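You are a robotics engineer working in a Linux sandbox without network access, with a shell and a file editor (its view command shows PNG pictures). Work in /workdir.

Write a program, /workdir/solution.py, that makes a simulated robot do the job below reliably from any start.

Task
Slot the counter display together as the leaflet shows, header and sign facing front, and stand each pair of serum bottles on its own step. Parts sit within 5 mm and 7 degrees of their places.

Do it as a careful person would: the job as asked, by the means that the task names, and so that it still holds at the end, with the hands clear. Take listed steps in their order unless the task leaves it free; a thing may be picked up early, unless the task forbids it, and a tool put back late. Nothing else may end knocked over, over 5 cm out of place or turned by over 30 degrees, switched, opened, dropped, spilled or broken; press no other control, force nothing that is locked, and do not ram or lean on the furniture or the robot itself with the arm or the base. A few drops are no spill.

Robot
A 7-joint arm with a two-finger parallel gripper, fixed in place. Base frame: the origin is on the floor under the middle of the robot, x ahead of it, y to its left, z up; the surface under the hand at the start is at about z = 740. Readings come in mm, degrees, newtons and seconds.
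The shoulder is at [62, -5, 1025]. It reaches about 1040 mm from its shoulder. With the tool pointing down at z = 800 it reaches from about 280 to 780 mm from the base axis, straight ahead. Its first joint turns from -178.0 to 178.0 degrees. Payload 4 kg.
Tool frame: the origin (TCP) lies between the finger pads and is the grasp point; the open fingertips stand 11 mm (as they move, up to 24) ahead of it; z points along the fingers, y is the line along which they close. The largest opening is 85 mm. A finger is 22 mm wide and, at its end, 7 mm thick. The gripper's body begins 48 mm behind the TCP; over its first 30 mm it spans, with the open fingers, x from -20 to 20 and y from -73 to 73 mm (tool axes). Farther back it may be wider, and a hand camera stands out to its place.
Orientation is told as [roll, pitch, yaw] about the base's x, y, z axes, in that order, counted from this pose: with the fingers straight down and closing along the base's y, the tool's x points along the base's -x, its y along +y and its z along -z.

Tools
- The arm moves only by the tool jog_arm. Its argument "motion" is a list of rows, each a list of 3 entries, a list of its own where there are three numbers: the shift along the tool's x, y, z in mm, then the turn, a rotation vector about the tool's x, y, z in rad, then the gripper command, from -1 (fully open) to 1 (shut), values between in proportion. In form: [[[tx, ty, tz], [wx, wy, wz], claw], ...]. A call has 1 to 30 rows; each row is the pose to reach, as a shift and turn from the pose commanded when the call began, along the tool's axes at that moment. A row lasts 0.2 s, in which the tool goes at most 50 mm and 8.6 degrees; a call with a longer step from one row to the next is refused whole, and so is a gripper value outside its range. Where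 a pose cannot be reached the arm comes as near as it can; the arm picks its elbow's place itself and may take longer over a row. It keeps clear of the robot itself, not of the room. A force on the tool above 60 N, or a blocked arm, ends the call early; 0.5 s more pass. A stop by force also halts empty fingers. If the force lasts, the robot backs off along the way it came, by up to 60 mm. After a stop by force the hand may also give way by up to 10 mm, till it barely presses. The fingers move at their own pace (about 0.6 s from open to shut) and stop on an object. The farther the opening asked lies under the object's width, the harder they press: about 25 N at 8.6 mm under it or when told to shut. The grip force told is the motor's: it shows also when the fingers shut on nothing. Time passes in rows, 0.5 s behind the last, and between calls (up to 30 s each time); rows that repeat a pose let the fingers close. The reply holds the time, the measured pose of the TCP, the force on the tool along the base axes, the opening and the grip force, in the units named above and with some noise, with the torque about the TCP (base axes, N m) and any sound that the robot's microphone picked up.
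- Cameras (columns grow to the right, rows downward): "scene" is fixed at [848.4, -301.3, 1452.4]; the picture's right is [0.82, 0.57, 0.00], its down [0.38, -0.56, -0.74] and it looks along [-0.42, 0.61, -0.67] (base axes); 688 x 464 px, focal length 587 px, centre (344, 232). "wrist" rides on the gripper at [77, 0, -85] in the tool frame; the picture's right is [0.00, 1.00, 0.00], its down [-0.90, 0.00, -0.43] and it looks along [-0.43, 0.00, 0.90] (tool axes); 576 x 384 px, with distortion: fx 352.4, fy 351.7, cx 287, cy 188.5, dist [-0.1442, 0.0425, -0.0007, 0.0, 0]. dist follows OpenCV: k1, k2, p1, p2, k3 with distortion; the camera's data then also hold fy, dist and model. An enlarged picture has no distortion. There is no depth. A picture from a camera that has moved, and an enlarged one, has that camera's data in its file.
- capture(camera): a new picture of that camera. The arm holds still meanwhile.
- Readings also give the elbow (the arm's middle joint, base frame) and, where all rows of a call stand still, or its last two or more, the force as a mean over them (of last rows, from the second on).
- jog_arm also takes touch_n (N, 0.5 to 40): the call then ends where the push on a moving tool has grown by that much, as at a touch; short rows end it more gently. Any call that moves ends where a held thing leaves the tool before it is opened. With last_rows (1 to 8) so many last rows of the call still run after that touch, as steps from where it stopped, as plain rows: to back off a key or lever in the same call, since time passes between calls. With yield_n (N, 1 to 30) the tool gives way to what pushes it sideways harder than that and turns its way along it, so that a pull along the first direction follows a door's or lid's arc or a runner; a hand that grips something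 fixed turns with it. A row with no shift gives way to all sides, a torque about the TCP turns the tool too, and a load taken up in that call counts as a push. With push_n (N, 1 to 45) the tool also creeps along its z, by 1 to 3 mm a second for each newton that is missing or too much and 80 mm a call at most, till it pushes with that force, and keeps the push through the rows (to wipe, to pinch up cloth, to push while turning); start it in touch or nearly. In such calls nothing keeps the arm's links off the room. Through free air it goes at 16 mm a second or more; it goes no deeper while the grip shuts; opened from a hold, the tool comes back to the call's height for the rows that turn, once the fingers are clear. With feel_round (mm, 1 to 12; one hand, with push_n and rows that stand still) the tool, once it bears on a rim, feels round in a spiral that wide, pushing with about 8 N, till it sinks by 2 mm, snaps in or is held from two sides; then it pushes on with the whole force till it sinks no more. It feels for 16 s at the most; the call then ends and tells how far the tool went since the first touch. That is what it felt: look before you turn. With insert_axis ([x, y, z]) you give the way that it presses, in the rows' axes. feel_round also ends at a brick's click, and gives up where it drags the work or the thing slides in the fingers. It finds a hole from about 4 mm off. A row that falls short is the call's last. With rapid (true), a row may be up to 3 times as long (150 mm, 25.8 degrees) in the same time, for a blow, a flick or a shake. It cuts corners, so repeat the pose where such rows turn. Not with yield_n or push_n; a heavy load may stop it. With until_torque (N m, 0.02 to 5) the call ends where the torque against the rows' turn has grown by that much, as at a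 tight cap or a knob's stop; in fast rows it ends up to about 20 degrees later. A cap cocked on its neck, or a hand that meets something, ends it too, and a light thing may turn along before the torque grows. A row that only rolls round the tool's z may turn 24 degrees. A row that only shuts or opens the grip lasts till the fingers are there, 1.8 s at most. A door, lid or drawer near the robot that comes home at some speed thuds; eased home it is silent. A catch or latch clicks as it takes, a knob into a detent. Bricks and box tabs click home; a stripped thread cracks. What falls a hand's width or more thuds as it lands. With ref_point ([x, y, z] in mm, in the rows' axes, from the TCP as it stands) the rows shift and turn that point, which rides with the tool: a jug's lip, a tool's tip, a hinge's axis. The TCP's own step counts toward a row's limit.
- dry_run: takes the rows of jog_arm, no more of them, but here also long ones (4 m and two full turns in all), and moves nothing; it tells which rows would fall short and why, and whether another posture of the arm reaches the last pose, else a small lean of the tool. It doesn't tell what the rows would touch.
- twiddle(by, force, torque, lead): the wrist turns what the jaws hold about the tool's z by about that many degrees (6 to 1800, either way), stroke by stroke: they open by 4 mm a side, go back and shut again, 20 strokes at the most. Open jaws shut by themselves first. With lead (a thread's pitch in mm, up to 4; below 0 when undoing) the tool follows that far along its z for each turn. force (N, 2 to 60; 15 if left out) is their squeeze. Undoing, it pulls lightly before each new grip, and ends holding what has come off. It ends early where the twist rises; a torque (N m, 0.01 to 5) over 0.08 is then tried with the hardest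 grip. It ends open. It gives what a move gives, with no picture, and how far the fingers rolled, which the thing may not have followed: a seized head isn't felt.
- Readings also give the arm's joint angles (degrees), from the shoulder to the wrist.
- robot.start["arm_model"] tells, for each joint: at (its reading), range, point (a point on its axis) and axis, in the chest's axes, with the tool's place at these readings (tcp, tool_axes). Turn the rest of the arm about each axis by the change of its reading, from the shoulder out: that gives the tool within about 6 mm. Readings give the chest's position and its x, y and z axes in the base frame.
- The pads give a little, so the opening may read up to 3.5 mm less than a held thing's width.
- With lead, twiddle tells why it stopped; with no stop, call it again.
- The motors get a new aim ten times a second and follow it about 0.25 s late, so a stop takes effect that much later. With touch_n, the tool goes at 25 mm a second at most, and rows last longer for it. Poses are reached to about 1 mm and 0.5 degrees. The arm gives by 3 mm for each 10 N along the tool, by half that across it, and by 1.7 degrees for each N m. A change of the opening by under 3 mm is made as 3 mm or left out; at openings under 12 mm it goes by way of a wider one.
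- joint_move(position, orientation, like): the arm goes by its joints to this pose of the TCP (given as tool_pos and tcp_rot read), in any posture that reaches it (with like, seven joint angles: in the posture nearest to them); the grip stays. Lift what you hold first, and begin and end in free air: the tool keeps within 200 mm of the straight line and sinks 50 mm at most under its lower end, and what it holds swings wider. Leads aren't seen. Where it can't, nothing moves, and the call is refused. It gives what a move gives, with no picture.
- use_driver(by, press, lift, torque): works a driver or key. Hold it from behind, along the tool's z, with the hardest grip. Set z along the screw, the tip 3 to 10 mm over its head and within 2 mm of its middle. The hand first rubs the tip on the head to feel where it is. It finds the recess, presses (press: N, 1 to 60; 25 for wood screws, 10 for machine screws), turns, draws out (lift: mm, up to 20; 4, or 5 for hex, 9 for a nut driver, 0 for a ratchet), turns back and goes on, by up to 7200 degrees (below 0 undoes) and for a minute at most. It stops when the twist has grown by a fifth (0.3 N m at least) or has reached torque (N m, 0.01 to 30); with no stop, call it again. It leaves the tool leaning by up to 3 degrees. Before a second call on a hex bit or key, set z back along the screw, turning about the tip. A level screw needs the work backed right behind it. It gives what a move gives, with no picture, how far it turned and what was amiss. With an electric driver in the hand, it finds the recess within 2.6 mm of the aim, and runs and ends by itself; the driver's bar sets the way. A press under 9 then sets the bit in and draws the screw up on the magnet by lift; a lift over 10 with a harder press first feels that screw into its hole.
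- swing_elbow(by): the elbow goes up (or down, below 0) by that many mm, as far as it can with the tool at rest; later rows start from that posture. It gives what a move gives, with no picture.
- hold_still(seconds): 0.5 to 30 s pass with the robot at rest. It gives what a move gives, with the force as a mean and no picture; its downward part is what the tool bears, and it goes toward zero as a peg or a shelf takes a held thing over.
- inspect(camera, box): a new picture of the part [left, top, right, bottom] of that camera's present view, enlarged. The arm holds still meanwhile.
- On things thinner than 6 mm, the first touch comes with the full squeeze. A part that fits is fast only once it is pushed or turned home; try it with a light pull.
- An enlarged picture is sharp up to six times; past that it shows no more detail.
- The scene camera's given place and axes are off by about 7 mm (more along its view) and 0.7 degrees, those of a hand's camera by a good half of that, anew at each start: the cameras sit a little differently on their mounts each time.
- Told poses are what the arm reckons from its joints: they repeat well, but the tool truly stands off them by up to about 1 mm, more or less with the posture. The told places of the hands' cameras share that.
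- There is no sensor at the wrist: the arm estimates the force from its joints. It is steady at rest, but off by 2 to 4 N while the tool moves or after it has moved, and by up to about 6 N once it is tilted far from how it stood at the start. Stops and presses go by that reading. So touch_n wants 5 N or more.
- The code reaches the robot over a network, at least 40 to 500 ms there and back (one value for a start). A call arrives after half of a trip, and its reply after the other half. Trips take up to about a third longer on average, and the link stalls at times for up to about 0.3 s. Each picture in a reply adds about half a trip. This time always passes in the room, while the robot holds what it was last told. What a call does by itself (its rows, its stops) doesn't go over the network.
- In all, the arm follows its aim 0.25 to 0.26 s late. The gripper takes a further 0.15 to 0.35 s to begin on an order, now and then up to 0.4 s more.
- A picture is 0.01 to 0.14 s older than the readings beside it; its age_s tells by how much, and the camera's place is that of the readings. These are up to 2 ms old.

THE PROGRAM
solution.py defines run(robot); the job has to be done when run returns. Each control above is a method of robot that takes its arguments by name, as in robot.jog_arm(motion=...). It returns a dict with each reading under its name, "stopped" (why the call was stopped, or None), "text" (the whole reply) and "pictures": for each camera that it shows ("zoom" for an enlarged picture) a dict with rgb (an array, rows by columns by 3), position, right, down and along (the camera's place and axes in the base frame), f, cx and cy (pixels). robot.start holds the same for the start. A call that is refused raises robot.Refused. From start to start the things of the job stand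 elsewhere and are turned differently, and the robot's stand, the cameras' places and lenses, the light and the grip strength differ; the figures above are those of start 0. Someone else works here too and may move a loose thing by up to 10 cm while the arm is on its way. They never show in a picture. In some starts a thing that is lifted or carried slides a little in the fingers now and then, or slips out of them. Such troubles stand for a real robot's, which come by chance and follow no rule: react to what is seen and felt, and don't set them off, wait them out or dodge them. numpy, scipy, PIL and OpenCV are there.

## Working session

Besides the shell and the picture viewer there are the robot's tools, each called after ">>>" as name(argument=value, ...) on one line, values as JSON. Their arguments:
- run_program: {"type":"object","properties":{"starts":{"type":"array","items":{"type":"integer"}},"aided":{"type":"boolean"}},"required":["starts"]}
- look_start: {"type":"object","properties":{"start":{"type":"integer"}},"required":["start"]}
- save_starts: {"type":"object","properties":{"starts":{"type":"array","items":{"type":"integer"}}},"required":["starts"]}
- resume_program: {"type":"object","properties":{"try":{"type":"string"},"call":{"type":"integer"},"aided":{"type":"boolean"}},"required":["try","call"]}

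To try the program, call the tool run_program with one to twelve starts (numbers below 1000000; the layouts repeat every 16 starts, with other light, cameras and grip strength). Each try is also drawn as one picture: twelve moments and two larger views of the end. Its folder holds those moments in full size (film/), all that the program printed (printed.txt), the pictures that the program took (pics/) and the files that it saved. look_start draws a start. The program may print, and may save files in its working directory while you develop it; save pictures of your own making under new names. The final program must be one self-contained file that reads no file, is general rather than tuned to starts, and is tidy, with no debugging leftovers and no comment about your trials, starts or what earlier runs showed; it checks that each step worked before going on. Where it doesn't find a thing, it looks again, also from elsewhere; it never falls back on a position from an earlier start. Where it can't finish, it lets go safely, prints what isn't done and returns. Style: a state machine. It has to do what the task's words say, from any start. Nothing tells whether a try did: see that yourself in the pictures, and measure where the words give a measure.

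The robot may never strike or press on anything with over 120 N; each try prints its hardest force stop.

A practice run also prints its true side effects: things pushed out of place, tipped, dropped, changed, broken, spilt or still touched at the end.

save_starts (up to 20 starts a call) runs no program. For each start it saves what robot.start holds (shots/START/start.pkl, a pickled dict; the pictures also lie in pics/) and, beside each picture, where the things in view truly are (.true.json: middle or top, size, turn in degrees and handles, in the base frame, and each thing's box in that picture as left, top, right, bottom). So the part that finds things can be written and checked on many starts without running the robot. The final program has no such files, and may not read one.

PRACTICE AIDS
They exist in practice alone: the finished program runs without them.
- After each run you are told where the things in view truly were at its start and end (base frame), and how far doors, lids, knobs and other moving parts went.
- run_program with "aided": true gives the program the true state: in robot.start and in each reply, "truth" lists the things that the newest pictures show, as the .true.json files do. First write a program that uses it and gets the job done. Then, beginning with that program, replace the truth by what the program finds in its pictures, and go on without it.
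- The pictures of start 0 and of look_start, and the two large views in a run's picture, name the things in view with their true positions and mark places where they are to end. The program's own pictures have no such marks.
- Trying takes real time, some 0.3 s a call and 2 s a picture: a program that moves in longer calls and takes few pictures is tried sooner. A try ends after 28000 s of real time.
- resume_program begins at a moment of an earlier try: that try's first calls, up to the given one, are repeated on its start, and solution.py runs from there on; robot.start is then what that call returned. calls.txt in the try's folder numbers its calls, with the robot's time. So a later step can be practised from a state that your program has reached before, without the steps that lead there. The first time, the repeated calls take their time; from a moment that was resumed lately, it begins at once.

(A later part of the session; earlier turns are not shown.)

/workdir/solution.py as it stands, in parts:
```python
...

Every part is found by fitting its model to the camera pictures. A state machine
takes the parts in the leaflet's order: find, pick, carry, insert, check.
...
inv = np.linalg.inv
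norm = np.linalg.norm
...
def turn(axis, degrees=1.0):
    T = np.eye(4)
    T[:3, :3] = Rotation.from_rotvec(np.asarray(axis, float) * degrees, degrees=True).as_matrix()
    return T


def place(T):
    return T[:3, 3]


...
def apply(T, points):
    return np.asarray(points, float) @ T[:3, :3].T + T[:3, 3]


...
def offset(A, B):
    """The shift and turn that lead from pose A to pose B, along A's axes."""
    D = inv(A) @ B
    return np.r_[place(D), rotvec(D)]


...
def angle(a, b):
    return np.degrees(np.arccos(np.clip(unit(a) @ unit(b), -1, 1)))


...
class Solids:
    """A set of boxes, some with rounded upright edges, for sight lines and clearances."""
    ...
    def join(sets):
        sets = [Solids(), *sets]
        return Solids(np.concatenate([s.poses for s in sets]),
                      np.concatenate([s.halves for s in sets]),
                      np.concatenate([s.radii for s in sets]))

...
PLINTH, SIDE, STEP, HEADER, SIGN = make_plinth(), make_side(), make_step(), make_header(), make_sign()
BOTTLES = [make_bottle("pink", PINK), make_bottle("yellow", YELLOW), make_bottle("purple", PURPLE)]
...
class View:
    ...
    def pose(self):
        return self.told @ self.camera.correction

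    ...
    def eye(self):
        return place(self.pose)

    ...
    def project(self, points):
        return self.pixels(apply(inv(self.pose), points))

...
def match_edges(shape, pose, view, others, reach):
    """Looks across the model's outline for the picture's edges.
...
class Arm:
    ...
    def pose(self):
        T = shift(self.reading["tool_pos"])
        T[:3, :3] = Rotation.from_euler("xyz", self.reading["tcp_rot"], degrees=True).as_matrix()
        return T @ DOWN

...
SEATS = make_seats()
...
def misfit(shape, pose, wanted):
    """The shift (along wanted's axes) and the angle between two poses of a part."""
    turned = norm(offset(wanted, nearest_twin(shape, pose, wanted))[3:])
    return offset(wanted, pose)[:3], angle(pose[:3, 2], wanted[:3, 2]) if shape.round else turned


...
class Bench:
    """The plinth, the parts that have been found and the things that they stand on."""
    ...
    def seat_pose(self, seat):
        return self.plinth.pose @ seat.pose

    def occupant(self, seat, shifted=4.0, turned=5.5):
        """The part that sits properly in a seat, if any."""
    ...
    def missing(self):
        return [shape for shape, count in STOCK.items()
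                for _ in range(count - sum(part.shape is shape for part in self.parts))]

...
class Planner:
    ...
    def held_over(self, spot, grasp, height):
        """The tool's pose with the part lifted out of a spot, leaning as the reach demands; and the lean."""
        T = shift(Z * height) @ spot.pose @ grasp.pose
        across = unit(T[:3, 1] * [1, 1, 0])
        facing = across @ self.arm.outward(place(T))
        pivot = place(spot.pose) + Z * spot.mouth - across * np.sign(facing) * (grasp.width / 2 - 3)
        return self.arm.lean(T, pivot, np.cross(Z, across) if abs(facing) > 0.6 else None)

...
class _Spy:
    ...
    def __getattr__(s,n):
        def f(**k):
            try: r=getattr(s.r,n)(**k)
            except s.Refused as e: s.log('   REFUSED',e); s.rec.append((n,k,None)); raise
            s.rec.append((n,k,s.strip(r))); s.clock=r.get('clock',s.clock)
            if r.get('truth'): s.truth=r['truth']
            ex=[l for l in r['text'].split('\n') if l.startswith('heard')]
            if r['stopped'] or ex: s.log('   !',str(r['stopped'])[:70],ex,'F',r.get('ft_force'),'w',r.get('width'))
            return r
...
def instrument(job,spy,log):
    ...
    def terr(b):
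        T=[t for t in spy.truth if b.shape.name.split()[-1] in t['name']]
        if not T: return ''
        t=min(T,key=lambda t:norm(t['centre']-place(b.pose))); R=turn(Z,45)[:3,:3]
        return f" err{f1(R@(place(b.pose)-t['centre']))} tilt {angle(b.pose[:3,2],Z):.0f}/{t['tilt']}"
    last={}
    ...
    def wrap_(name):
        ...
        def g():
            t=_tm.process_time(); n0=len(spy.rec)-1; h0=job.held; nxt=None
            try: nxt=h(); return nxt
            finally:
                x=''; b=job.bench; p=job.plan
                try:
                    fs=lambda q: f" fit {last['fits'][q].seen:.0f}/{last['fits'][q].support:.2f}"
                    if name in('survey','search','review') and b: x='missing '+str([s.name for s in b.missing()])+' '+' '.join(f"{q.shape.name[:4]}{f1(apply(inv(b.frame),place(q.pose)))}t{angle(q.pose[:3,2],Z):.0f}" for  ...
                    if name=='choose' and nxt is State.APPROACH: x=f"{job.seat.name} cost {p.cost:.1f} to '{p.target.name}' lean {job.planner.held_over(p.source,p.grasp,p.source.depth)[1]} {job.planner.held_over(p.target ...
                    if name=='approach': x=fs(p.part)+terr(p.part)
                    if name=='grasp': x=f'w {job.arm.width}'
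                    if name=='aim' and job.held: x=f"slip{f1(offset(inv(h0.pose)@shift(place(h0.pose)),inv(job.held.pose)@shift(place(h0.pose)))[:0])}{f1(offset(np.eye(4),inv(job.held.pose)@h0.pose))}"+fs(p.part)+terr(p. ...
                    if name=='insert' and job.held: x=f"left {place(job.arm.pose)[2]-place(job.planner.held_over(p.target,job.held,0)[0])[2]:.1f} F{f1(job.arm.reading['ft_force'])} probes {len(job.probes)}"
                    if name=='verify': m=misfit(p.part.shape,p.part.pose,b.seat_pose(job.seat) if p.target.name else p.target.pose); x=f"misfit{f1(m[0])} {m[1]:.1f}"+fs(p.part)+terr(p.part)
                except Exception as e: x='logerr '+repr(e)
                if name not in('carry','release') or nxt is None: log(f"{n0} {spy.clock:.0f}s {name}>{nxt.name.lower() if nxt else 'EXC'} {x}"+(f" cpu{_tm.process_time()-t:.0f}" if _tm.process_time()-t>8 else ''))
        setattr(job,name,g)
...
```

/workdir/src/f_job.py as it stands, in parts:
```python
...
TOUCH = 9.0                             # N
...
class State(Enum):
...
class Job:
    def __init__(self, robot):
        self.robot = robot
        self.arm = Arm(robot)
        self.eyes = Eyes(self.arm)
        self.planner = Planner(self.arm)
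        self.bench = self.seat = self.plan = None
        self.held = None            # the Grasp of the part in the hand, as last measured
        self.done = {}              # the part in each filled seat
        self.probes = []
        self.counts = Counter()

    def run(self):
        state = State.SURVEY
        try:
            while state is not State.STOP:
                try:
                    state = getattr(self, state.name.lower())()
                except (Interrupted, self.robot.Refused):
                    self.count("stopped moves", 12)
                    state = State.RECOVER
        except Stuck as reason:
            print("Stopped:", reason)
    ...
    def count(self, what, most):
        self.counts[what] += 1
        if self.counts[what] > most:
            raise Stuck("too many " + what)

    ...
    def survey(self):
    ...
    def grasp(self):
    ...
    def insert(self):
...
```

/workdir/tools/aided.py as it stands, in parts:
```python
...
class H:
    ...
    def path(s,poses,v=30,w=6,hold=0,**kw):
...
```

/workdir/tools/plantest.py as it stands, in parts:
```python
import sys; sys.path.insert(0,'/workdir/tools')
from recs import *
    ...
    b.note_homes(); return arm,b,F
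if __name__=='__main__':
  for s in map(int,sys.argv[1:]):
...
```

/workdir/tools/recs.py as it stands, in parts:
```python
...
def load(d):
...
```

```bash
cd /workdir && cat runs/012_start0/log.txt | cut -c1-190
```

```text
0 27s survey>choose missing []  err(-0.7 0.3 -1.5) tilt 0/0 cpu30
19 27s choose>approach right side cost 0.2 to 'right side' lean 0.0 0.0 tilt 0
19 63s approach>grasp  fit 325/0.96 err(-1.7 0.0 -1.9) tilt 0/0
22 73s grasp>carry w 5.9
30 77s aim>insert slip()(0.5 -1.0 -2.0 -0.4 -0.2 -0.1) fit 1278/0.91 err(-0.5 1.3 -0.6) tilt 1/0 | base fit 1131/0.98 err(-0.6 0.9 -1.4) tilt 0/0
32 84s insert>release left 1.3 F(-1.2 -1.6 6.4) probes 7
39 87s verify>choose misfit(-0.5 0.5 0.8) 0.2 fit 1302/0.96 err(-0.9 0.5 -0.6) tilt 0/0
41 87s choose>approach left side cost 0.2 to 'left side' lean 0.0 0.0 tilt 0
41 94s approach>search  fit 798/0.39 err(-0.5 1.0 -1.4) tilt 0/0
44 108s search>choose missing []  err(-0.3 -0.1 -1.7) tilt 0/0
54 108s choose>approach left side cost 0.2 to 'left side' lean 0.0 0.0 tilt 0
54 122s approach>search  fit 797/0.42 err(-1.1 0.5 -2.3) tilt 0/0
57 137s search>choose missing []  err(-0.5 0.0 -2.0) tilt 0/0 cpu8
67 137s choose>approach left side cost 0.2 to 'left side' lean 0.0 0.0 tilt 0
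67 152s approach>search  fit 797/0.44 err(-1.2 0.5 -2.5) tilt 0/0
70 167s search>choose missing []  err(-0.2 -0.0 -1.7) tilt 0/0 cpu9
80 167s choose>approach left side cost 0.2 to 'left side' lean 0.0 0.0 tilt 0
80 183s approach>grasp  fit 327/0.95 err(-0.8 0.2 -1.1) tilt 0/0
83 192s grasp>carry w 5.9
91 196s aim>insert slip()(-0.1 -0.9 -0.7 -0.4 -0.5 -0.3) fit 1316/0.88 err(-0.8 0.6 0.0) tilt 1/0 | base fit 1385/0.94 err(-0.5 0.4 -1.0) tilt 0/0
93 203s insert>release left 1.0 F(-2.0 0.1 4.7) probes 7
100 207s verify>choose misfit(-0.7 0.2 0.8) 0.4 fit 1391/0.92 err(-1.4 0.7 -0.7) tilt 0/0
102 207s choose>approach front step cost 1.4 to 'front step' lean 0.0 0.0 tilt 1
102 215s approach>grasp  fit 499/1.00 err(-0.4 0.1 -0.9) tilt 0/0
105 224s grasp>carry w 44.0
113 228s aim>insert slip()(0.7 0.0 1.1 0.2 -0.5 0.3) fit 604/0.97 err(-0.1 -0.1 -1.6) tilt 0/0 | base fit 1927/0.92 err(-0.5 -0.0 -1.9) tilt 0/0
115 236s insert>release left 0.3 F(-0.4 -1.4 4.7) probes 7
122 240s verify>choose misfit(-0.5 0.7 1.4) 0.3 fit 924/0.99 err(-0.6 0.3 -1.2) tilt 0/0
124 240s choose>approach middle step cost 1.4 to 'middle step' lean 0.0 0.0 tilt 0
124 246s approach>grasp  fit 505/1.00 err(0.2 0.4 -1.1) tilt 0/0
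127 255s grasp>carry w 44.0
135 259s aim>insert slip()(-0.2 0.0 -0.2 0.1 0.4 -0.0) fit 610/0.95 err(-1.1 0.3 -2.1) tilt 0/0 | base fit 2469/0.94 err(-0.7 0.0 -1.8) tilt 0/0
137 267s insert>release left 1.2 F(-0.6 -1.2 5.9) probes 7
144 271s verify>choose misfit(-0.2 -0.2 1.5) 0.5 fit 969/0.99 err(-0.2 0.1 -1.3) tilt 1/0
146 271s choose>approach top step cost 1.5 to 'top step' lean 0.0 0.0 tilt 0
146 278s approach>grasp  fit 505/1.00 err(-0.7 0.5 -1.4) tilt 0/0
149 286s grasp>carry w 44.0
157 291s aim>insert slip()(0.3 -0.5 -0.2 0.1 -0.2 -0.1) fit 643/0.93 err(-0.6 0.1 -2.0) tilt 0/0 | base fit 1988/0.92 err(-0.6 0.4 -1.7) tilt 0/0
159 299s insert>release left 0.6 F(0.2 -0.7 4.4) probes 7
166 302s verify>choose misfit(-0.3 1.3 1.6) 0.2 fit 970/0.99 err(-0.8 0.1 -1.2) tilt 0/0
168 302s choose>approach header cost 1.7 to 'header' lean 0.0 0.0 tilt 1
168 314s approach>grasp  fit 275/0.87 err(-1.0 1.9 -1.5) tilt 1/0
171 323s grasp>carry w 5.9
179 329s aim>insert slip()(1.1 0.3 -1.4 -0.1 -0.1 0.1) fit 1326/0.95 err(-2.3 0.7 -2.0) tilt 0/1 | base fit 3057/0.92 err(-1.8 0.6 -1.7) tilt 0/0
181 336s insert>release left 0.7 F(-0.3 0.5 4.2) probes 7
188 340s verify>choose misfit(-1.0 0.1 0.6) 0.3 fit 1326/0.91 err(-1.9 0.3 -1.8) tilt 0/0
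190 340s choose>approach left purple bottle cost 0.0 to 'left purple bottle' lean 0.0 0.0 tilt 0
190 347s approach>grasp  fit 255/0.51 err(-1.2 1.3 -2.6) tilt 0/0
193 356s grasp>carry w 25.5
201 361s aim>insert slip()(-1.0 -0.8 -0.2 -0.2 0.1 -0.0) fit 325/0.63 err(-0.9 0.1 -2.1) tilt 0/0 | base fit 2730/0.88 err(-1.1 0.7 -1.6) tilt 0/0
203 367s insert>release left -1.2 F(-0.9 0.0 3.4) probes 7
210 371s verify>choose misfit(-0.0 0.7 0.2) 0.7 fit 372/0.65 err(-0.4 0.2 -2.6) tilt 1/0
212 371s choose>approach right purple bottle cost 0.1 to 'right purple bottle' lean 0.0 0.0 tilt 0
212 376s approach>search  fit 292/0.00 err(61.1 -11.5 -2.7) tilt 0/0
215 415s search>choose missing [] purp(141.5 -165.1 33.0)t1 err(-1.0 0.3 -1.8) tilt 0/0 cpu15
235 415s choose>approach right purple bottle cost 0.1 to 'right purple bottle' lean 0.0 0.0 tilt 1
235 429s approach>grasp  fit 299/0.64 err(-0.7 0.8 -2.4) tilt 1/0
238 438s grasp>carry w 25.5
246 442s aim>insert slip()(-0.5 -0.9 0.7 -0.1 0.4 0.0) fit 319/0.60 err(-1.4 0.3 -2.6) tilt 0/1 | base fit 2956/0.89 err(-1.2 0.6 -1.5) tilt 0/0
248 448s insert>release left -1.4 F(-0.4 0.8 1.7) probes 7
255 451s verify>choose misfit(0.0 0.7 -0.5) 0.5 fit 373/0.69 err(-0.9 0.6 -2.7) tilt 1/0
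257 451s choose>approach left yellow bottle cost 0.0 to 'left yellow bottle' lean 0.0 0.0 tilt 0
257 457s approach>grasp  fit 276/0.45 err(-1.0 0.9 -2.5) tilt 0/0
260 466s grasp>carry w 25.5
268 470s aim>insert slip()(-1.3 -0.8 0.6 -0.0 0.5 0.0) fit 486/0.58 err(-1.6 0.4 -3.1) tilt 1/0 | base fit 3523/0.76 err(-1.2 0.7 -1.4) tilt 0/0
270 476s insert>release left -1.1 F(0.6 -0.7 2.2) probes 7
277 479s verify>choose misfit(0.5 -0.2 -0.5) 0.4 fit 522/0.69 err(-1.1 1.1 -2.7) tilt 0/0
279 479s choose>approach right yellow bottle cost 0.1 to 'right yellow bottle' lean 0.0 0.0 tilt 0
279 485s approach>search  fit 292/0.00 err(-56.8 17.2 -2.5) tilt 0/0
282 523s search>choose missing [] yell(199.3 -165.5 32.9)t0 err(-1.2 0.3 -1.6) tilt 0/0 cpu17
302 523s choose>approach right yellow bottle cost 0.1 to 'right yellow bottle' lean 0.0 0.0 tilt 0
302 539s approach>grasp  fit 299/0.63 err(-0.8 0.6 -2.4) tilt 0/0
305 548s grasp>carry w 25.5
313 552s aim>insert slip()(-0.3 -0.8 0.9 0.1 1.2 -0.0) fit 475/0.55 err(-1.1 1.1 -3.2) tilt 1/0 | base fit 4125/0.75 err(-1.0 0.6 -1.3) tilt 0/0
315 558s insert>release left -1.6 F(-0.9 -0.6 2.5) probes 7
322 562s verify>choose misfit(-0.4 0.2 -0.5) 0.3 fit 513/0.71 err(-0.8 0.1 -3.0) tilt 0/0
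324 562s choose>approach left pink bottle cost 0.1 to 'left pink bottle' lean 0.0 0.0 tilt 0
324 567s approach>grasp  fit 258/0.66 err(-0.8 0.9 -2.4) tilt 0/0
327 576s grasp>carry w 25.5
335 581s aim>insert slip()(-0.2 -0.5 1.3 -0.0 1.1 0.0) fit 448/0.57 err(-1.0 0.7 -3.3) tilt 1/0 | base fit 3127/0.82 err(-1.0 1.0 -1.5) tilt 0/0
337 587s insert>release left -1.5 F(0.8 -0.5 1.5) probes 7
344 590s verify>choose misfit(-0.3 1.1 -0.4) 0.3 fit 526/0.66 err(-1.5 0.8 -2.7) tilt 0/0
346 590s choose>approach right pink bottle cost 0.1 to 'right pink bottle' lean 0.0 0.0 tilt 0
346 596s approach>search  fit 292/0.00 err(115.8 -114.4 -70.6) tilt 0/0
349 609s search>choose missing [] pink(-94.5 -152.3 32.7)t1 err(-1.3 0.5 -1.6) tilt 0/0
359 609s choose>approach right pink bottle cost 0.1 to 'right pink bottle' lean 0.0 0.0 tilt 1
359 622s approach>grasp  fit 292/0.65 err(-1.3 0.7 -2.4) tilt 1/0
362 630s grasp>carry w 26.0
370 636s aim>insert slip()(-2.1 -1.0 0.3 0.4 2.0 0.0) fit 450/0.51 err(-1.0 0.9 -3.0) tilt 2/1 | base fit 3653/0.82 err(-1.0 0.7 -1.6) tilt 0/0
372 642s insert>release left -1.1 F(0.0 0.1 1.6) probes 7
379 645s verify>choose misfit(-0.0 1.2 -0.4) 0.7 fit 511/0.69 err(-0.4 0.4 -2.7) tilt 1/0
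381 645s choose>approach sign cost 5.2 to 'sign' lean 0.0 0.0 tilt 0
381 653s approach>grasp  fit 344/0.48 err(-2.4 0.2 -0.8) tilt 0/0
384 662s grasp>carry w 4.0
392 668s aim>insert slip()(-1.4 0.5 0.9 0.0 1.2 -0.0) fit 363/0.66 err(-1.0 0.6 -1.8) tilt 1/0 | base fit 2017/0.87 err(-1.7 0.7 -1.8) tilt 0/0
394 675s insert>release left 0.6 F(0.1 -0.5 3.9) probes 7
401 678s verify>choose misfit(0.1 -0.7 0.0) 0.4 fit 374/0.96 err(-1.5 0.5 -1.6) tilt 0/0
403 678s choose>review 
403 690s review>stop missing []  err(-0.9 0.4 -1.7) tilt 0/0
```

View /workdir/runs/012_start0/film.png

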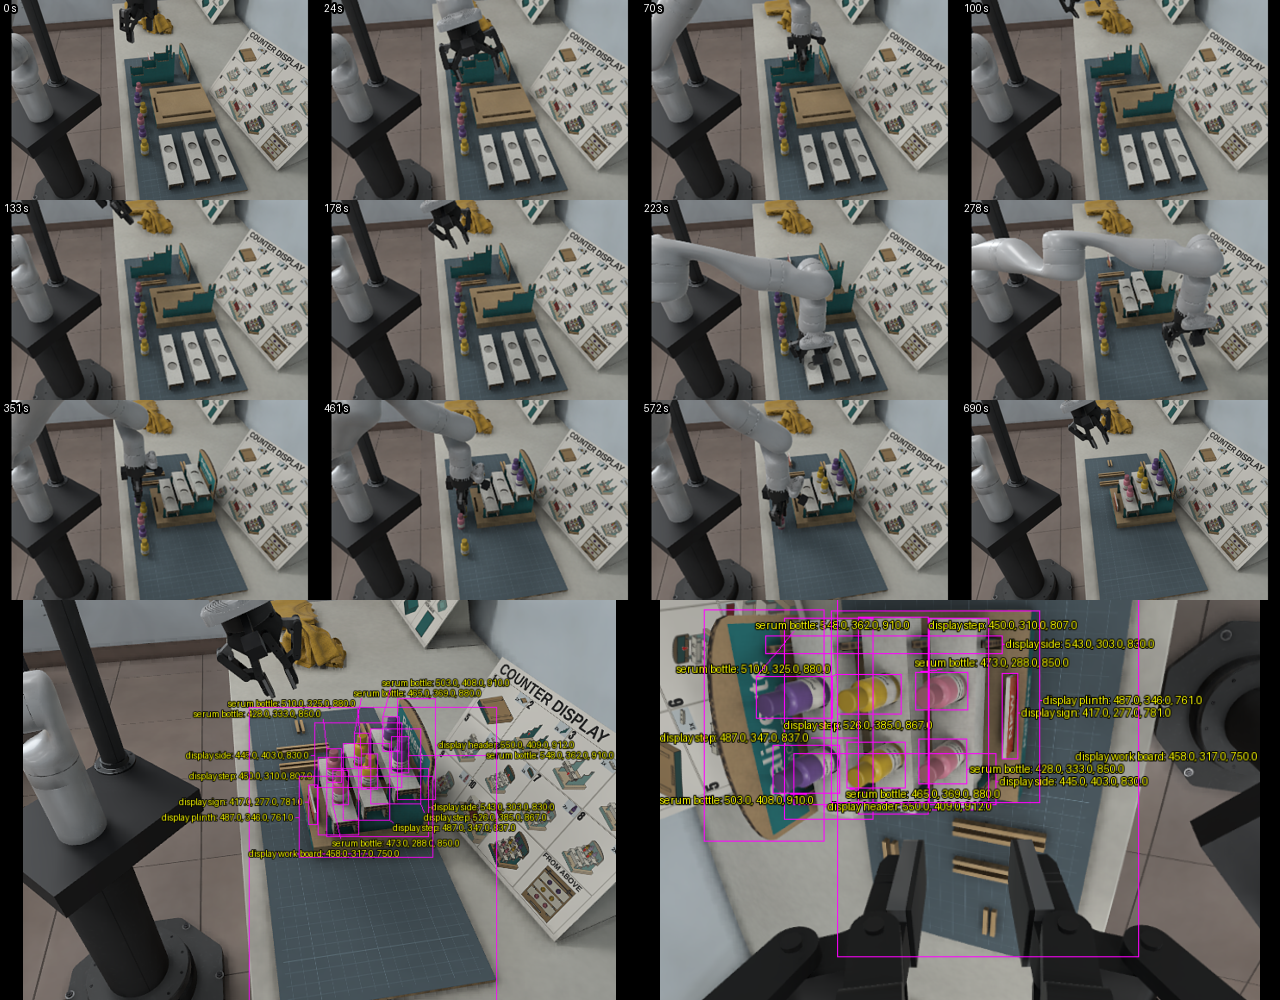

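```bash
cd /workdir && ls runs/012_start0 && ls runs/012_start0/pics | head -8 && ls runs/012_start0/pics | wc -l && head -c 1500 runs/012_start0/calls.txt | cut -c1-200 && cat runs/012_start0/printed.txt | head; cat tools/vt.py; cat tools/build.py; du -sh runs/012_start0
```

```text
calls.pkl
calls.txt
film
film.png
log.txt
pics
printed.txt
solution.py
000_scene.json
000_scene.png
000_wrist.json
000_wrist.png
003_wrist.json
003_wrist.png
006_wrist.json
006_wrist.png
256
1 1.4 s jog_arm
2 5.0 s jog_arm
3 5.1 s capture
4 7.9 s jog_arm
5 8.0 s capture
6 10.7 s jog_arm
7 10.8 s capture
8 15.0 s jog_arm
9 15.1 s capture
10 18.0 s jog_arm
11 18.1 s capture
12 20.8 s jog_arm
13 20.9 s capture
14 24.0 s jog_arm
15 24.1 s capture
16 26.6 s jog_arm
17 26.7 s capture
18 50.0 s inspect
19 50.2 s inspect
20 58.8 s jog_arm
21 63.2 s jog_arm
22 63.6 s capture
23 64.7 s jog_arm
24 67.5 s jog_arm
25 68.4 s jog_arm
26 69.2 s jog_arm
27 70.0 s jog_arm
28 71.9 s jog_arm
29 73.1 s jog_arm
30 77.0 s jog_arm
31 77.2 s capture
32 77.3 s inspect
33 79.7 s jog_arm
34 80.5 s jog_arm
35 81.3 s jog_arm
36 82.1 s jog_arm
37 84.0 s jog_arm
38 85.6 s jog_arm
39 87.2 s jog_arm
40 87.3 s capture
41 87.5 s inspect
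42 89.8 s jog_arm
43 93.5 s jog_arm
44 93.6 s capture
45 95.9 s jog_arm
46 99.9 s jog_arm
47 100.1 s capture
48 101.6 s jog_arm
49 104.8 s jog_arm
50 105.0 s capture
51 108.3 s jog_arm
52 108.4 s capture
53 108.6 s inspect
54 108.8 s inspect
55 117.6 s jog_arm
56 121.8 s jog_arm
57 122.0 s capture
58 124.2 s jog_arm
59 128.3 s jog_arm
60 128.4 s capture
61 129.9 s jog_arm
62 133.2 s jog_arm
63 133.3 s capture
64 136.6 s jog_arm
65 136.7 s capture
66 136.9 s inspect
67 137.1 s inspect
68 148.0 s jog_arm
69 152.3 s jog_arm
70 152.4 s capture
71 154.6 s jog_arm
72 158.7 s jog_arm
73 158.8 s capture
74 160.3 s jog_arm
75 163.5 s jog_arm
76 163.7 s capture
77 167.0 s jog_arm
78 167.1 s capture
79 167.4 s inspect
80 167.6 s inspect
81 178.3 s jog_arm
82 182.6 s jog_arm
83
The display stands complete.
import sys,json,pickle,time; sys.path.insert(0,'/workdir/src')
from b_vision import *
from PIL import Image
np.set_printoptions(suppress=True,precision=2,linewidth=170)
def toolpose(r):
    T=shift(r['tool_pos']); T[:3,:3]=Rotation.from_euler('xyz',r['tcp_rot'],degrees=True).as_matrix()@np.diag([-1.,1,-1]); return T
def overlay(view,bodies,others=Solids(),s=1,hand=True):
    im=cv2.resize(np.clip(view.image*1.3,0,255).astype(np.uint8),None,fx=s,fy=s,interpolation=cv2.INTER_CUBIC)
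    if hand:
        cs,_=cv2.findContours(cv2.resize((~view.clear).astype(np.uint8),None,fx=s,fy=s),cv2.RETR_LIST,cv2.CHAIN_APPROX_NONE); cv2.drawContours(im,cs,-1,(255,0,255),1)
    for b in bodies:
        m=match_edges(b.shape,b.pose,view,Solids.join([others]+[o.solids for o in bodies if o is not b]),1.2)
        if m is None: continue
        ok=(m[4]>.25)&(abs(m[2])<.5+2*m[3])
        for p,o in zip(view.project(m[0]),ok): cv2.circle(im,tuple(np.round(((p+.5)*s-.5)*16).astype(int)),14,(0,255,0) if o else (255,0,0),-1,cv2.LINE_AA,4)
    return im
def sheet(ims,cols,name='a'):
    w=max(i.shape[1] for i in ims);h=max(i.shape[0] for i in ims); M=Image.new('RGB',(w*cols,h*((len(ims)+cols-1)//cols)))
    for k,i in enumerate(ims): M.paste(Image.fromarray(i),(w*(k%cols),h*(k//cols)))
    M.save(f'/workdir/view/{name}.png')
import sys,re,glob
parts=sorted(glob.glob('/workdir/src/[a-f]_*.py'))+['/workdir/'+p for p in sys.argv[1:]]
out=''
for p in parts:
    s=open(p).read()
    s=re.sub(r'\Afrom [a-z]_\w+ import \*\n\n\n','',s)
    out+=(s if not out else '\n\n'+s)
open('/workdir/solution.py','w').write(out)
48M	runs/012_start0
```

```bash
cd /workdir && cat > tools/devhook.py <<'EOF'
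import pickle as _pk, time as _tm, traceback as _tb, io as _io, base64 as _b64, zlib as _zl
_SHAPES={s.name:s for s in [PLINTH,SIDE,STEP,HEADER,SIGN,*BOTTLES]}
class _P(_pk.Pickler):
    def persistent_id(s,o):
        if isinstance(o,Shape): return ('shape',o.name)
        if isinstance(o,Spot):
            for k,q in enumerate(SEATS):
                if q is o: return ('seat',k)
        if isinstance(o,type) and globals().get(o.__name__) is o and o.__module__==Job.__module__: return ('cls',o.__name__)
class _U(_pk.Unpickler):
    def persistent_load(s,p): return _SHAPES[p[1]] if p[0]=='shape' else SEATS[p[1]] if p[0]=='seat' else globals()[p[1]]
def snapshot(job):
    d={k:v for k,v in job.__dict__.items() if k not in('robot','arm','eyes','planner') and not callable(v)}
    f=_io.BytesIO(); _P(f).dump((d,{k:c.__dict__ for k,c in job.eyes.cameras.items()},job.arm.claw,{k:v for k,v in job.arm.reading.items() if k not in('pictures','truth','text')})); return f.getvalue()
def restore(job,blob):
    d,cams,claw,reading=_U(_io.BytesIO(blob)).load(); job.__dict__.update(d); job.arm.claw=claw; job.arm.reading=reading
    for k,c in cams.items(): job.eyes.cameras[k].__dict__.update(c)
class _Spy:
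    def __init__(s,robot,log,start=None):
        s.r=robot; s.start=start or robot.start; s.Refused=robot.Refused; s.rec=[('start',{},s.strip(s.start))]; s.log=log; s.truth=robot.start.get('truth',[]); s.clock=0; s.snaps=[]
    def strip(s,r): return {**r,'pictures':{k:{a:b for a,b in p.items() if a!='rgb'} for k,p in r.get('pictures',{}).items()}}
    def __getattr__(s,n):
        def f(**k):
            try: r=getattr(s.r,n)(**k)
            except s.Refused as e: s.log('   REFUSED',e); s.rec.append((n,k,None)); raise
            s.rec.append((n,k,s.strip(r))); s.clock=r.get('clock',s.clock)
            if r.get('truth'): s.truth=r['truth']
            ex=[l for l in r['text'].split('\n') if l.startswith('heard')]
            if r['stopped'] and not (k.get('touch_n')==TOUCH and 'touch' in r['stopped']) or ex: s.log('   !',len(s.rec)-1,str(r['stopped'])[:70],ex,'F',r.get('ft_force'),'w',r.get('width'))
            return r
        return f
def instrument(job,spy,log):
    f1=lambda v:'('+' '.join(f'{x:.1f}' for x in np.ravel(v))+')'
    def terr(b):
        T=[t for t in spy.truth if b.shape.name.split()[-1] in t['name']]
        if not T: return ''
        t=min(T,key=lambda t:norm(t['centre']-place(b.pose))); R=turn(Z,45)[:3,:3]
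        return f" err{f1(R@(place(b.pose)-t['centre']))} tilt {angle(b.pose[:3,2],Z):.0f}/{t['tilt']}"
    last={}
    fu=Bench.follow_up
    def follow_up(self,*a,**k):
        last['fits']=fu(self,*a,**k); return last['fits']
    Bench.follow_up=follow_up
    def wrap_(name):
        h=getattr(job,name)
        def g():
            t=_tm.process_time(); n0=len(spy.rec)-1; h0=job.held; nxt=None
            spy.snaps.append((n0,name,snapshot(job)))
            try: nxt=h(); return nxt
            finally:
                x=''; b=job.bench; p=job.plan
                try:
                    fs=lambda q: f" fit {last['fits'][q].seen:.0f}/{last['fits'][q].support:.2f}"
                    if name in('survey','search','review') and b: x='missing '+str([s.name for s in b.missing()])+' '+' '.join(f"{q.shape.name[:4]}{f1(apply(inv(b.frame),place(q.pose)))}t{angle(q.pose[:3,2],Z):.0f}" for q in b.parts if name=='search' and (not any(b.occupant(s) is q for s in SEATS)) and not any(norm(place(q.pose)-place(hm.pose))<4 for hm in b.homes))+terr(b.plinth)
                    if name=='choose' and nxt is State.APPROACH: x=f"{job.seat.name} cost {p.cost:.1f} to '{p.target.name}' lean {job.planner.held_over(p.source,p.grasp,p.source.depth)[1]} {job.planner.held_over(p.target,p.grasp,p.target.depth)[1]} tilt {angle((p.source.pose@p.grasp.pose)[:3,2],-Z):.0f}"
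                    if name=='approach': x=fs(p.part)+terr(p.part)
                    if name=='grasp': x=f'w {job.arm.width}'
                    if name=='aim' and job.held: x=f"slip{f1(offset(np.eye(4),inv(job.held.pose)@h0.pose))}"+fs(p.part)+terr(p.part)+' | base'+fs(b.plinth)+terr(b.plinth)
                    if name=='insert' and job.held: x=f"left {place(job.arm.pose)[2]-place(job.planner.held_over(p.target,job.held,0)[0])[2]:.1f} F{f1(job.arm.reading['ft_force'])} probes {len(job.probes)}"
                    if name=='verify': m=misfit(p.part.shape,p.part.pose,b.seat_pose(job.seat) if p.target.name else p.target.pose); x=f"misfit{f1(m[0])} {m[1]:.1f}"+fs(p.part)+terr(p.part)
                except Exception as e: x='logerr '+repr(e)
                if name not in('carry','release') or nxt is None: log(f"{n0} {spy.clock:.0f}s {name}>{nxt.name.lower() if nxt else 'EXC'} {x}"+(f" cpu{_tm.process_time()-t:.0f}" if _tm.process_time()-t>8 else ''))
        setattr(job,name,g)
    for s in State:
        if s is not State.STOP: wrap_(s.name.lower())
def blank(start):
    for k,p in start['pictures'].items(): p['rgb']=np.full((464,688,3) if k=='scene' else (384,576,3),128,np.uint8)
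    return start
RESUME=None
def run(robot):
    out=open('log.txt','w')
    def log(*a): print(*a,file=out,flush=True)
    start=None
    if RESUME: start,n0,name,blob=_pk.loads(_zl.decompress(_b64.b64decode(RESUME))); blank(start)
    spy=_Spy(robot,log,start)
    try:
        job=Job(spy)
        if RESUME:
            restore(job,blob); spy.rec+=[('skip',{},None)]*n0; job.state=State[name.upper()]
        instrument(job,spy,log); job.run()
    except Exception: log(_tb.format_exc()); print('crash')
    finally: _pk.dump(spy.rec,open('calls.pkl','wb')); _pk.dump(spy.snaps,open('snaps.pkl','wb'))
EOF
cat > tools/build.py <<'EOF'
"""build.py [dev] [RUN CALL [STATE]]: dev adds the hook; RUN CALL embeds a snapshot for resume_program."""
import sys,re,glob,pickle,zlib,base64
def source(dev):
    out=''
    for p in sorted(glob.glob('/workdir/src/[a-f]_*.py'))+['/workdir/tools/devhook.py']*dev:
        s=re.sub(r'\Afrom [a-z]_\w+ import \*\n\n\n','',open(p).read())
        out+=(s if not out else '\n\n'+s)
    return out
if __name__=='__main__':
    out=source(len(sys.argv)>1)
    if len(sys.argv)>3:
        d=glob.glob(f'/workdir/runs/{sys.argv[2]}*')[0]; start=pickle.load(open(d+'/calls.pkl','rb'))[0][2]
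        s=[s for s in pickle.load(open(d+'/snaps.pkl','rb')) if s[0]==int(sys.argv[3])][0]
        name=sys.argv[4] if len(sys.argv)>4 else s[1]
        out=out.replace('RESUME=None','RESUME=%r'%base64.b64encode(zlib.compress(pickle.dumps((start,s[0],name,s[2])))))
    open('/workdir/solution.py','w').write(out)
EOF
cat > tools/rp.py <<'EOF'
"""Offline replay helpers: r=Run('013_start4'); job=r.job(call[,state]); r.view(job,call)."""
import sys,glob,pickle,types,time,os
sys.path.insert(0,'/workdir/tools'); import build
S=types.ModuleType('S'); sys.modules['S']=S; exec(compile(build.source(True),'/workdir/solution.py','exec'),S.__dict__)
globals().update({k:v for k,v in S.__dict__.items() if not k.startswith('__')})
from PIL import Image
np.set_printoptions(suppress=True,precision=2,linewidth=170)
class Diverged(Exception): pass
class Run:
    Refused=type('Refused',(Exception,),{})
    def __init__(s,name):
        s.d=glob.glob(f'/workdir/runs/{name}*')[0] if '_' not in name else f'/workdir/runs/{name}'
        s.rec=pickle.load(open(s.d+'/calls.pkl','rb')); s.n=0
        s.snaps=pickle.load(open(s.d+'/snaps.pkl','rb')) if os.path.exists(s.d+'/snaps.pkl') else []
        s.start=s.reply(0)
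    def reply(s,n):
        r=dict(s.rec[n][2]); P={}
        for k,p in r['pictures'].items():
            f=glob.glob(f'{s.d}/pics/{n:03d}_{k}*.png')
            P[k]={**p,'rgb':np.array(Image.open(f[0]).convert('RGB')) if f else np.full((464,688,3) if k=='scene' else (384,576,3),128,np.uint8)}
        r['pictures']=P; return r
    def take(s,kind):
        """next recorded reply of this kind; moves may be split differently"""
        if kind=='jog_arm':
            if s.n+1<len(s.rec) and s.rec[s.n+1][0]==kind: s.n+=1
            return s.reply(max(k for k in range(s.n+1) if s.rec[k][0] in('jog_arm','start')))
        s.n+=1
        while s.rec[s.n][0]=='jog_arm': s.n+=1; s.cur.arm.reading=s.reply(s.n-1)
        if s.rec[s.n][0]!=kind: raise Diverged((s.n,kind))
        return s.reply(s.n)
    def jog_arm(s,**k): return s.take('jog_arm')
    def capture(s,**k): return s.take('capture')
    def inspect(s,**k): return s.take('inspect')
    def job(s,call=0,state=None):
        job=s.cur=Job(s); s.n=call
        if call or state: restore(job,[q for q in s.snaps if q[0]==call and state in(None,q[1])][0][2])
        return job
    def view(s,job,n):
        job.arm.reading=s.reply(max(k for k in range(n+1) if s.rec[k][0] in('jog_arm','start') and s.rec[k][2]))
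        (k,p),=s.reply(n)['pictures'].items()
        return job.eyes.view(p,'wrist' if k=='wrist' else 'scene')
    def truth(s,n): return s.rec[n][2].get('truth')
def overlay(view,bodies,others=Solids(),s=1,hand=True):
    im=cv2.resize(np.clip(view.image*view.camera.gains*1.2,0,255).astype(np.uint8),None,fx=s,fy=s,interpolation=cv2.INTER_CUBIC)
    if hand:
        cs,_=cv2.findContours(cv2.resize((~view.clear).astype(np.uint8),None,fx=s,fy=s),cv2.RETR_LIST,cv2.CHAIN_APPROX_NONE); cv2.drawContours(im,cs,-1,(255,0,255),1)
    for b in bodies:
        m=match_edges(b.shape,b.pose,view,Solids.join([others]+[o.solids for o in bodies if o is not b]),1.2)
        if m is None: continue
        ok=(m[4]>.25)&(abs(m[2])<.5+2*m[3])
        for p,o in zip(view.project(m[0]),ok): cv2.circle(im,tuple(np.round(((p+.5)*s-.5)*16).astype(int)),14,(0,255,0) if o else (255,0,0),-1,cv2.LINE_AA,4)
    return im
def sheet(ims,cols,name='a'):
    w=max(i.shape[1] for i in ims);h=max(i.shape[0] for i in ims); M=Image.new('RGB',(w*cols,h*((len(ims)+cols-1)//cols)))
    for k,i in enumerate(ims): M.paste(Image.fromarray(i),(w*(k%cols),h*(k//cols)))
    M.save(f'/workdir/view/{name}.png')
EOF
python - <<'EOF'
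import re
p='/workdir/src/f_job.py'; s=open(p).read()
s=s.replace("""        self.counts = Counter()

    def run(self):
        state = State.SURVEY
        try:
            while state is not State.STOP:
                try:
                    state = getattr(self, state.name.lower())()
                except (Interrupted, self.robot.Refused):
                    self.count("stopped moves", 12)
                    state = State.RECOVER
""","""        self.counts = Counter()
        self.state = State.SURVEY

    def run(self):
        try:
            while self.state is not State.STOP:
                try:
                    self.state = getattr(self, self.state.name.lower())()
                except (Interrupted, self.robot.Refused):
                    self.count("stopped moves", 12)
                    self.state = State.RECOVER
""")
open(p,'w').write(s)
EOF
sed -i "s/d={k:v for k,v in job.__dict__.items() if k not in('robot','arm','eyes','planner')/d={k:v for k,v in job.__dict__.items() if k not in('robot','arm','eyes','planner','state')/" tools/devhook.py
cat > /tmp/t.py <<'EOF'
import sys; sys.path.insert(0,'/workdir/tools')
from rp import *
r=Run('012_start0'); job=r.job(); job.survey()
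ims=[overlay(r.view(job,n),[b for b in job.bench.bodies if b.shape is not SIDE or n!=44 or place(b.pose)[0]<290],job.bench.racks) for n in (22,44,83,384)]
sheet(ims,2)
EOF
python /tmp/t.py
```

```text
Traceback (most recent call last):
  File "/tmp/t.py", line 3, in <module>
    r=Run('012_start0'); job=r.job(); job.survey()
                                      ~~~~~~~~~~^^
  File "/workdir/solution.py", line 1478, in survey
    first = self.look_from(frame, ((0, 0), -45, 20, 0), 480)
  File "/workdir/solution.py", line 1453, in look_from
    return self.eyes.look("wrist")
           ~~~~~~~~~~~~~~^^^^^^^^^
  File "/workdir/solution.py", line 900, in look
    return self.view(self.arm.robot.capture(camera=camera)["pictures"][camera], camera)
                     ~~~~~~~~~~~~~~~~~~~~~~^^^^^^^^^^^^^^^
  File "/workdir/tools/rp.py", line 32, in capture
    def capture(s,**k): return s.take('capture')
                               ~~~~~~^^^^^^^^^^^
  File "/workdir/tools/rp.py", line 29, in take
    if s.rec[s.n][0]!=kind: raise Diverged((s.n,kind))
                            ^^^^^^^^^^^^^^^^^^^^^^^^^^
rp.Diverged: (18, 'capture')
```

View /workdir/view/a.png

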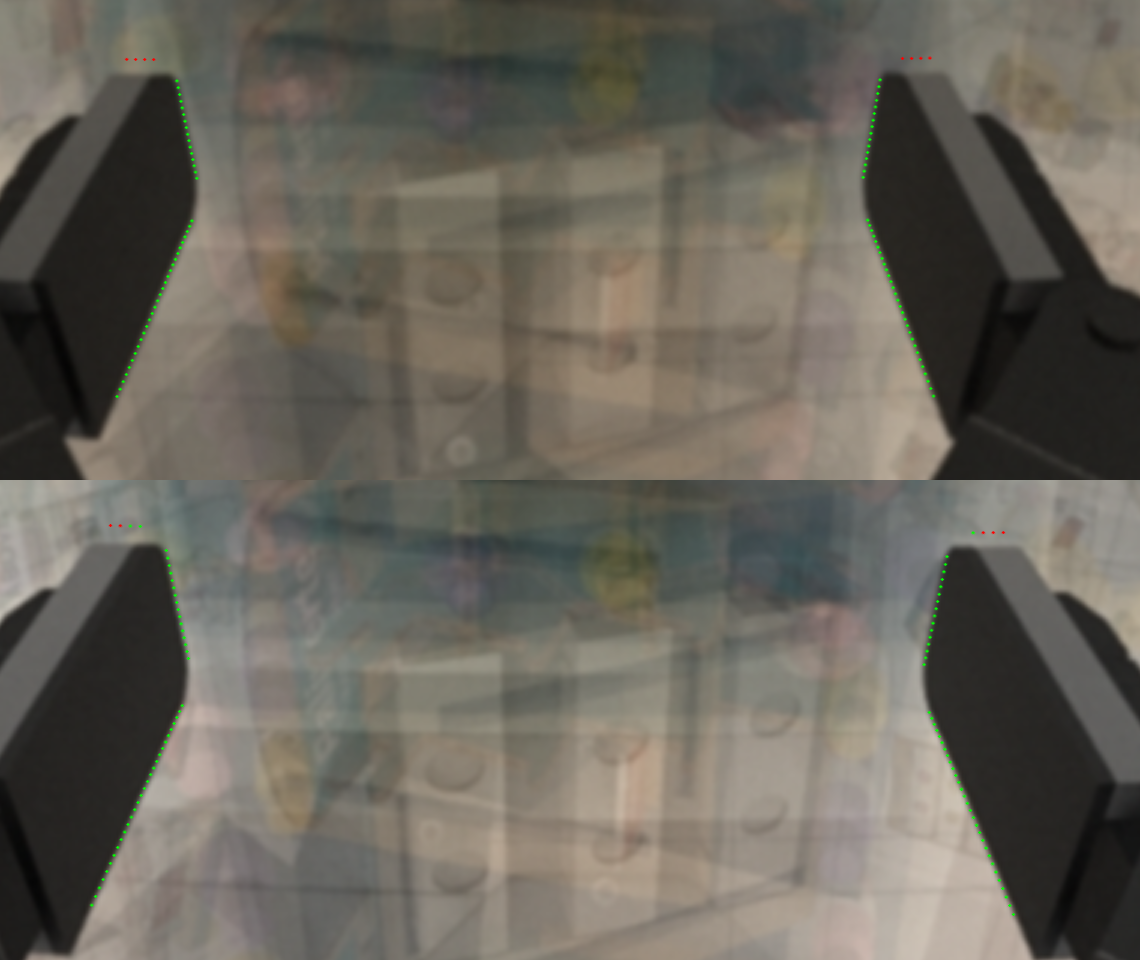

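```bash
cd /workdir && ls runs/012_start0/pics/*.png | xargs -n1 basename | head -30 | tr '\n' ' '; grep -n -E "capture|inspect" runs/012_start0/calls.txt | head -28 | cut -d: -f2 | awk '{printf "%s:%s ",$1,$4}'; cat runs/012_start0/pics/006_wrist.json | head -c 400
```

```text
000_scene.png 000_wrist.png 003_wrist.png 006_wrist.png 009_wrist.png 011_wrist.png 014_wrist.png 016_wrist.png 019_wrist.png 021_wrist.png 022_zoom.png 024_zoom.png 028_wrist.png 040_wrist.png 041_zoom.png 051_wrist.png 052_zoom.png 056_wrist.png 060_wrist.png 063_wrist.png 066_wrist.png 067_zoom.png 068_zoom.png 072_wrist.png 076_wrist.png 080_wrist.png 082_wrist.png 083_zoom.png 084_zoom.png 088_wrist.png 3:capture 5:capture 7:capture 9:capture 11:capture 13:capture 15:capture 17:capture 18:inspect 19:inspect 22:capture 31:capture 32:inspect 40:capture 41:inspect 44:capture 47:capture 50:capture 52:capture 53:inspect 54:inspect 57:capture 60:capture 63:capture 65:capture 66:inspect 67:inspect 70:capture {"position": [309.5, 317.6, 1164.5], "right": [0.6795, 0.6855, 0.2615], "down": [0.6003, -0.7244, 0.3389], "along": [0.4217, -0.0734, -0.9037], "f": 352.4, "cx": 287.0, "cy": 188.5, "fy": 351.7, "dist": [-0.1442, 0.0425, -0.0007, 0.0, 0], "model": "radial", "age_s": 0.013}xargs: basename: terminated by signal 13
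```

```bash
cd /workdir && python - <<'EOF'
p='tools/rp.py'; s=open(p).read()
s=s.replace("""        s.start=s.reply(0)
""","""        fs=sorted(glob.glob(s.d+'/pics/*.png'),key=lambda f:int(os.path.basename(f).split('_')[0]))
        calls=[n for n,c in enumerate(s.rec) if n and c[2] and c[2]['pictures']]
        s.files={n:[f] for n,f in zip(calls[::-1],fs[::-1])}; s.files[0]=fs[:2]
        s.start=s.reply(0)
""").replace("""f=glob.glob(f'{s.d}/pics/{n:03d}_{k}*.png')""","""f=[q for q in s.files.get(n,[]) if q.endswith(k+'.png')]""")
open(p,'w').write(s)
EOF
python /tmp/t.py
```

```text
(no output)
```

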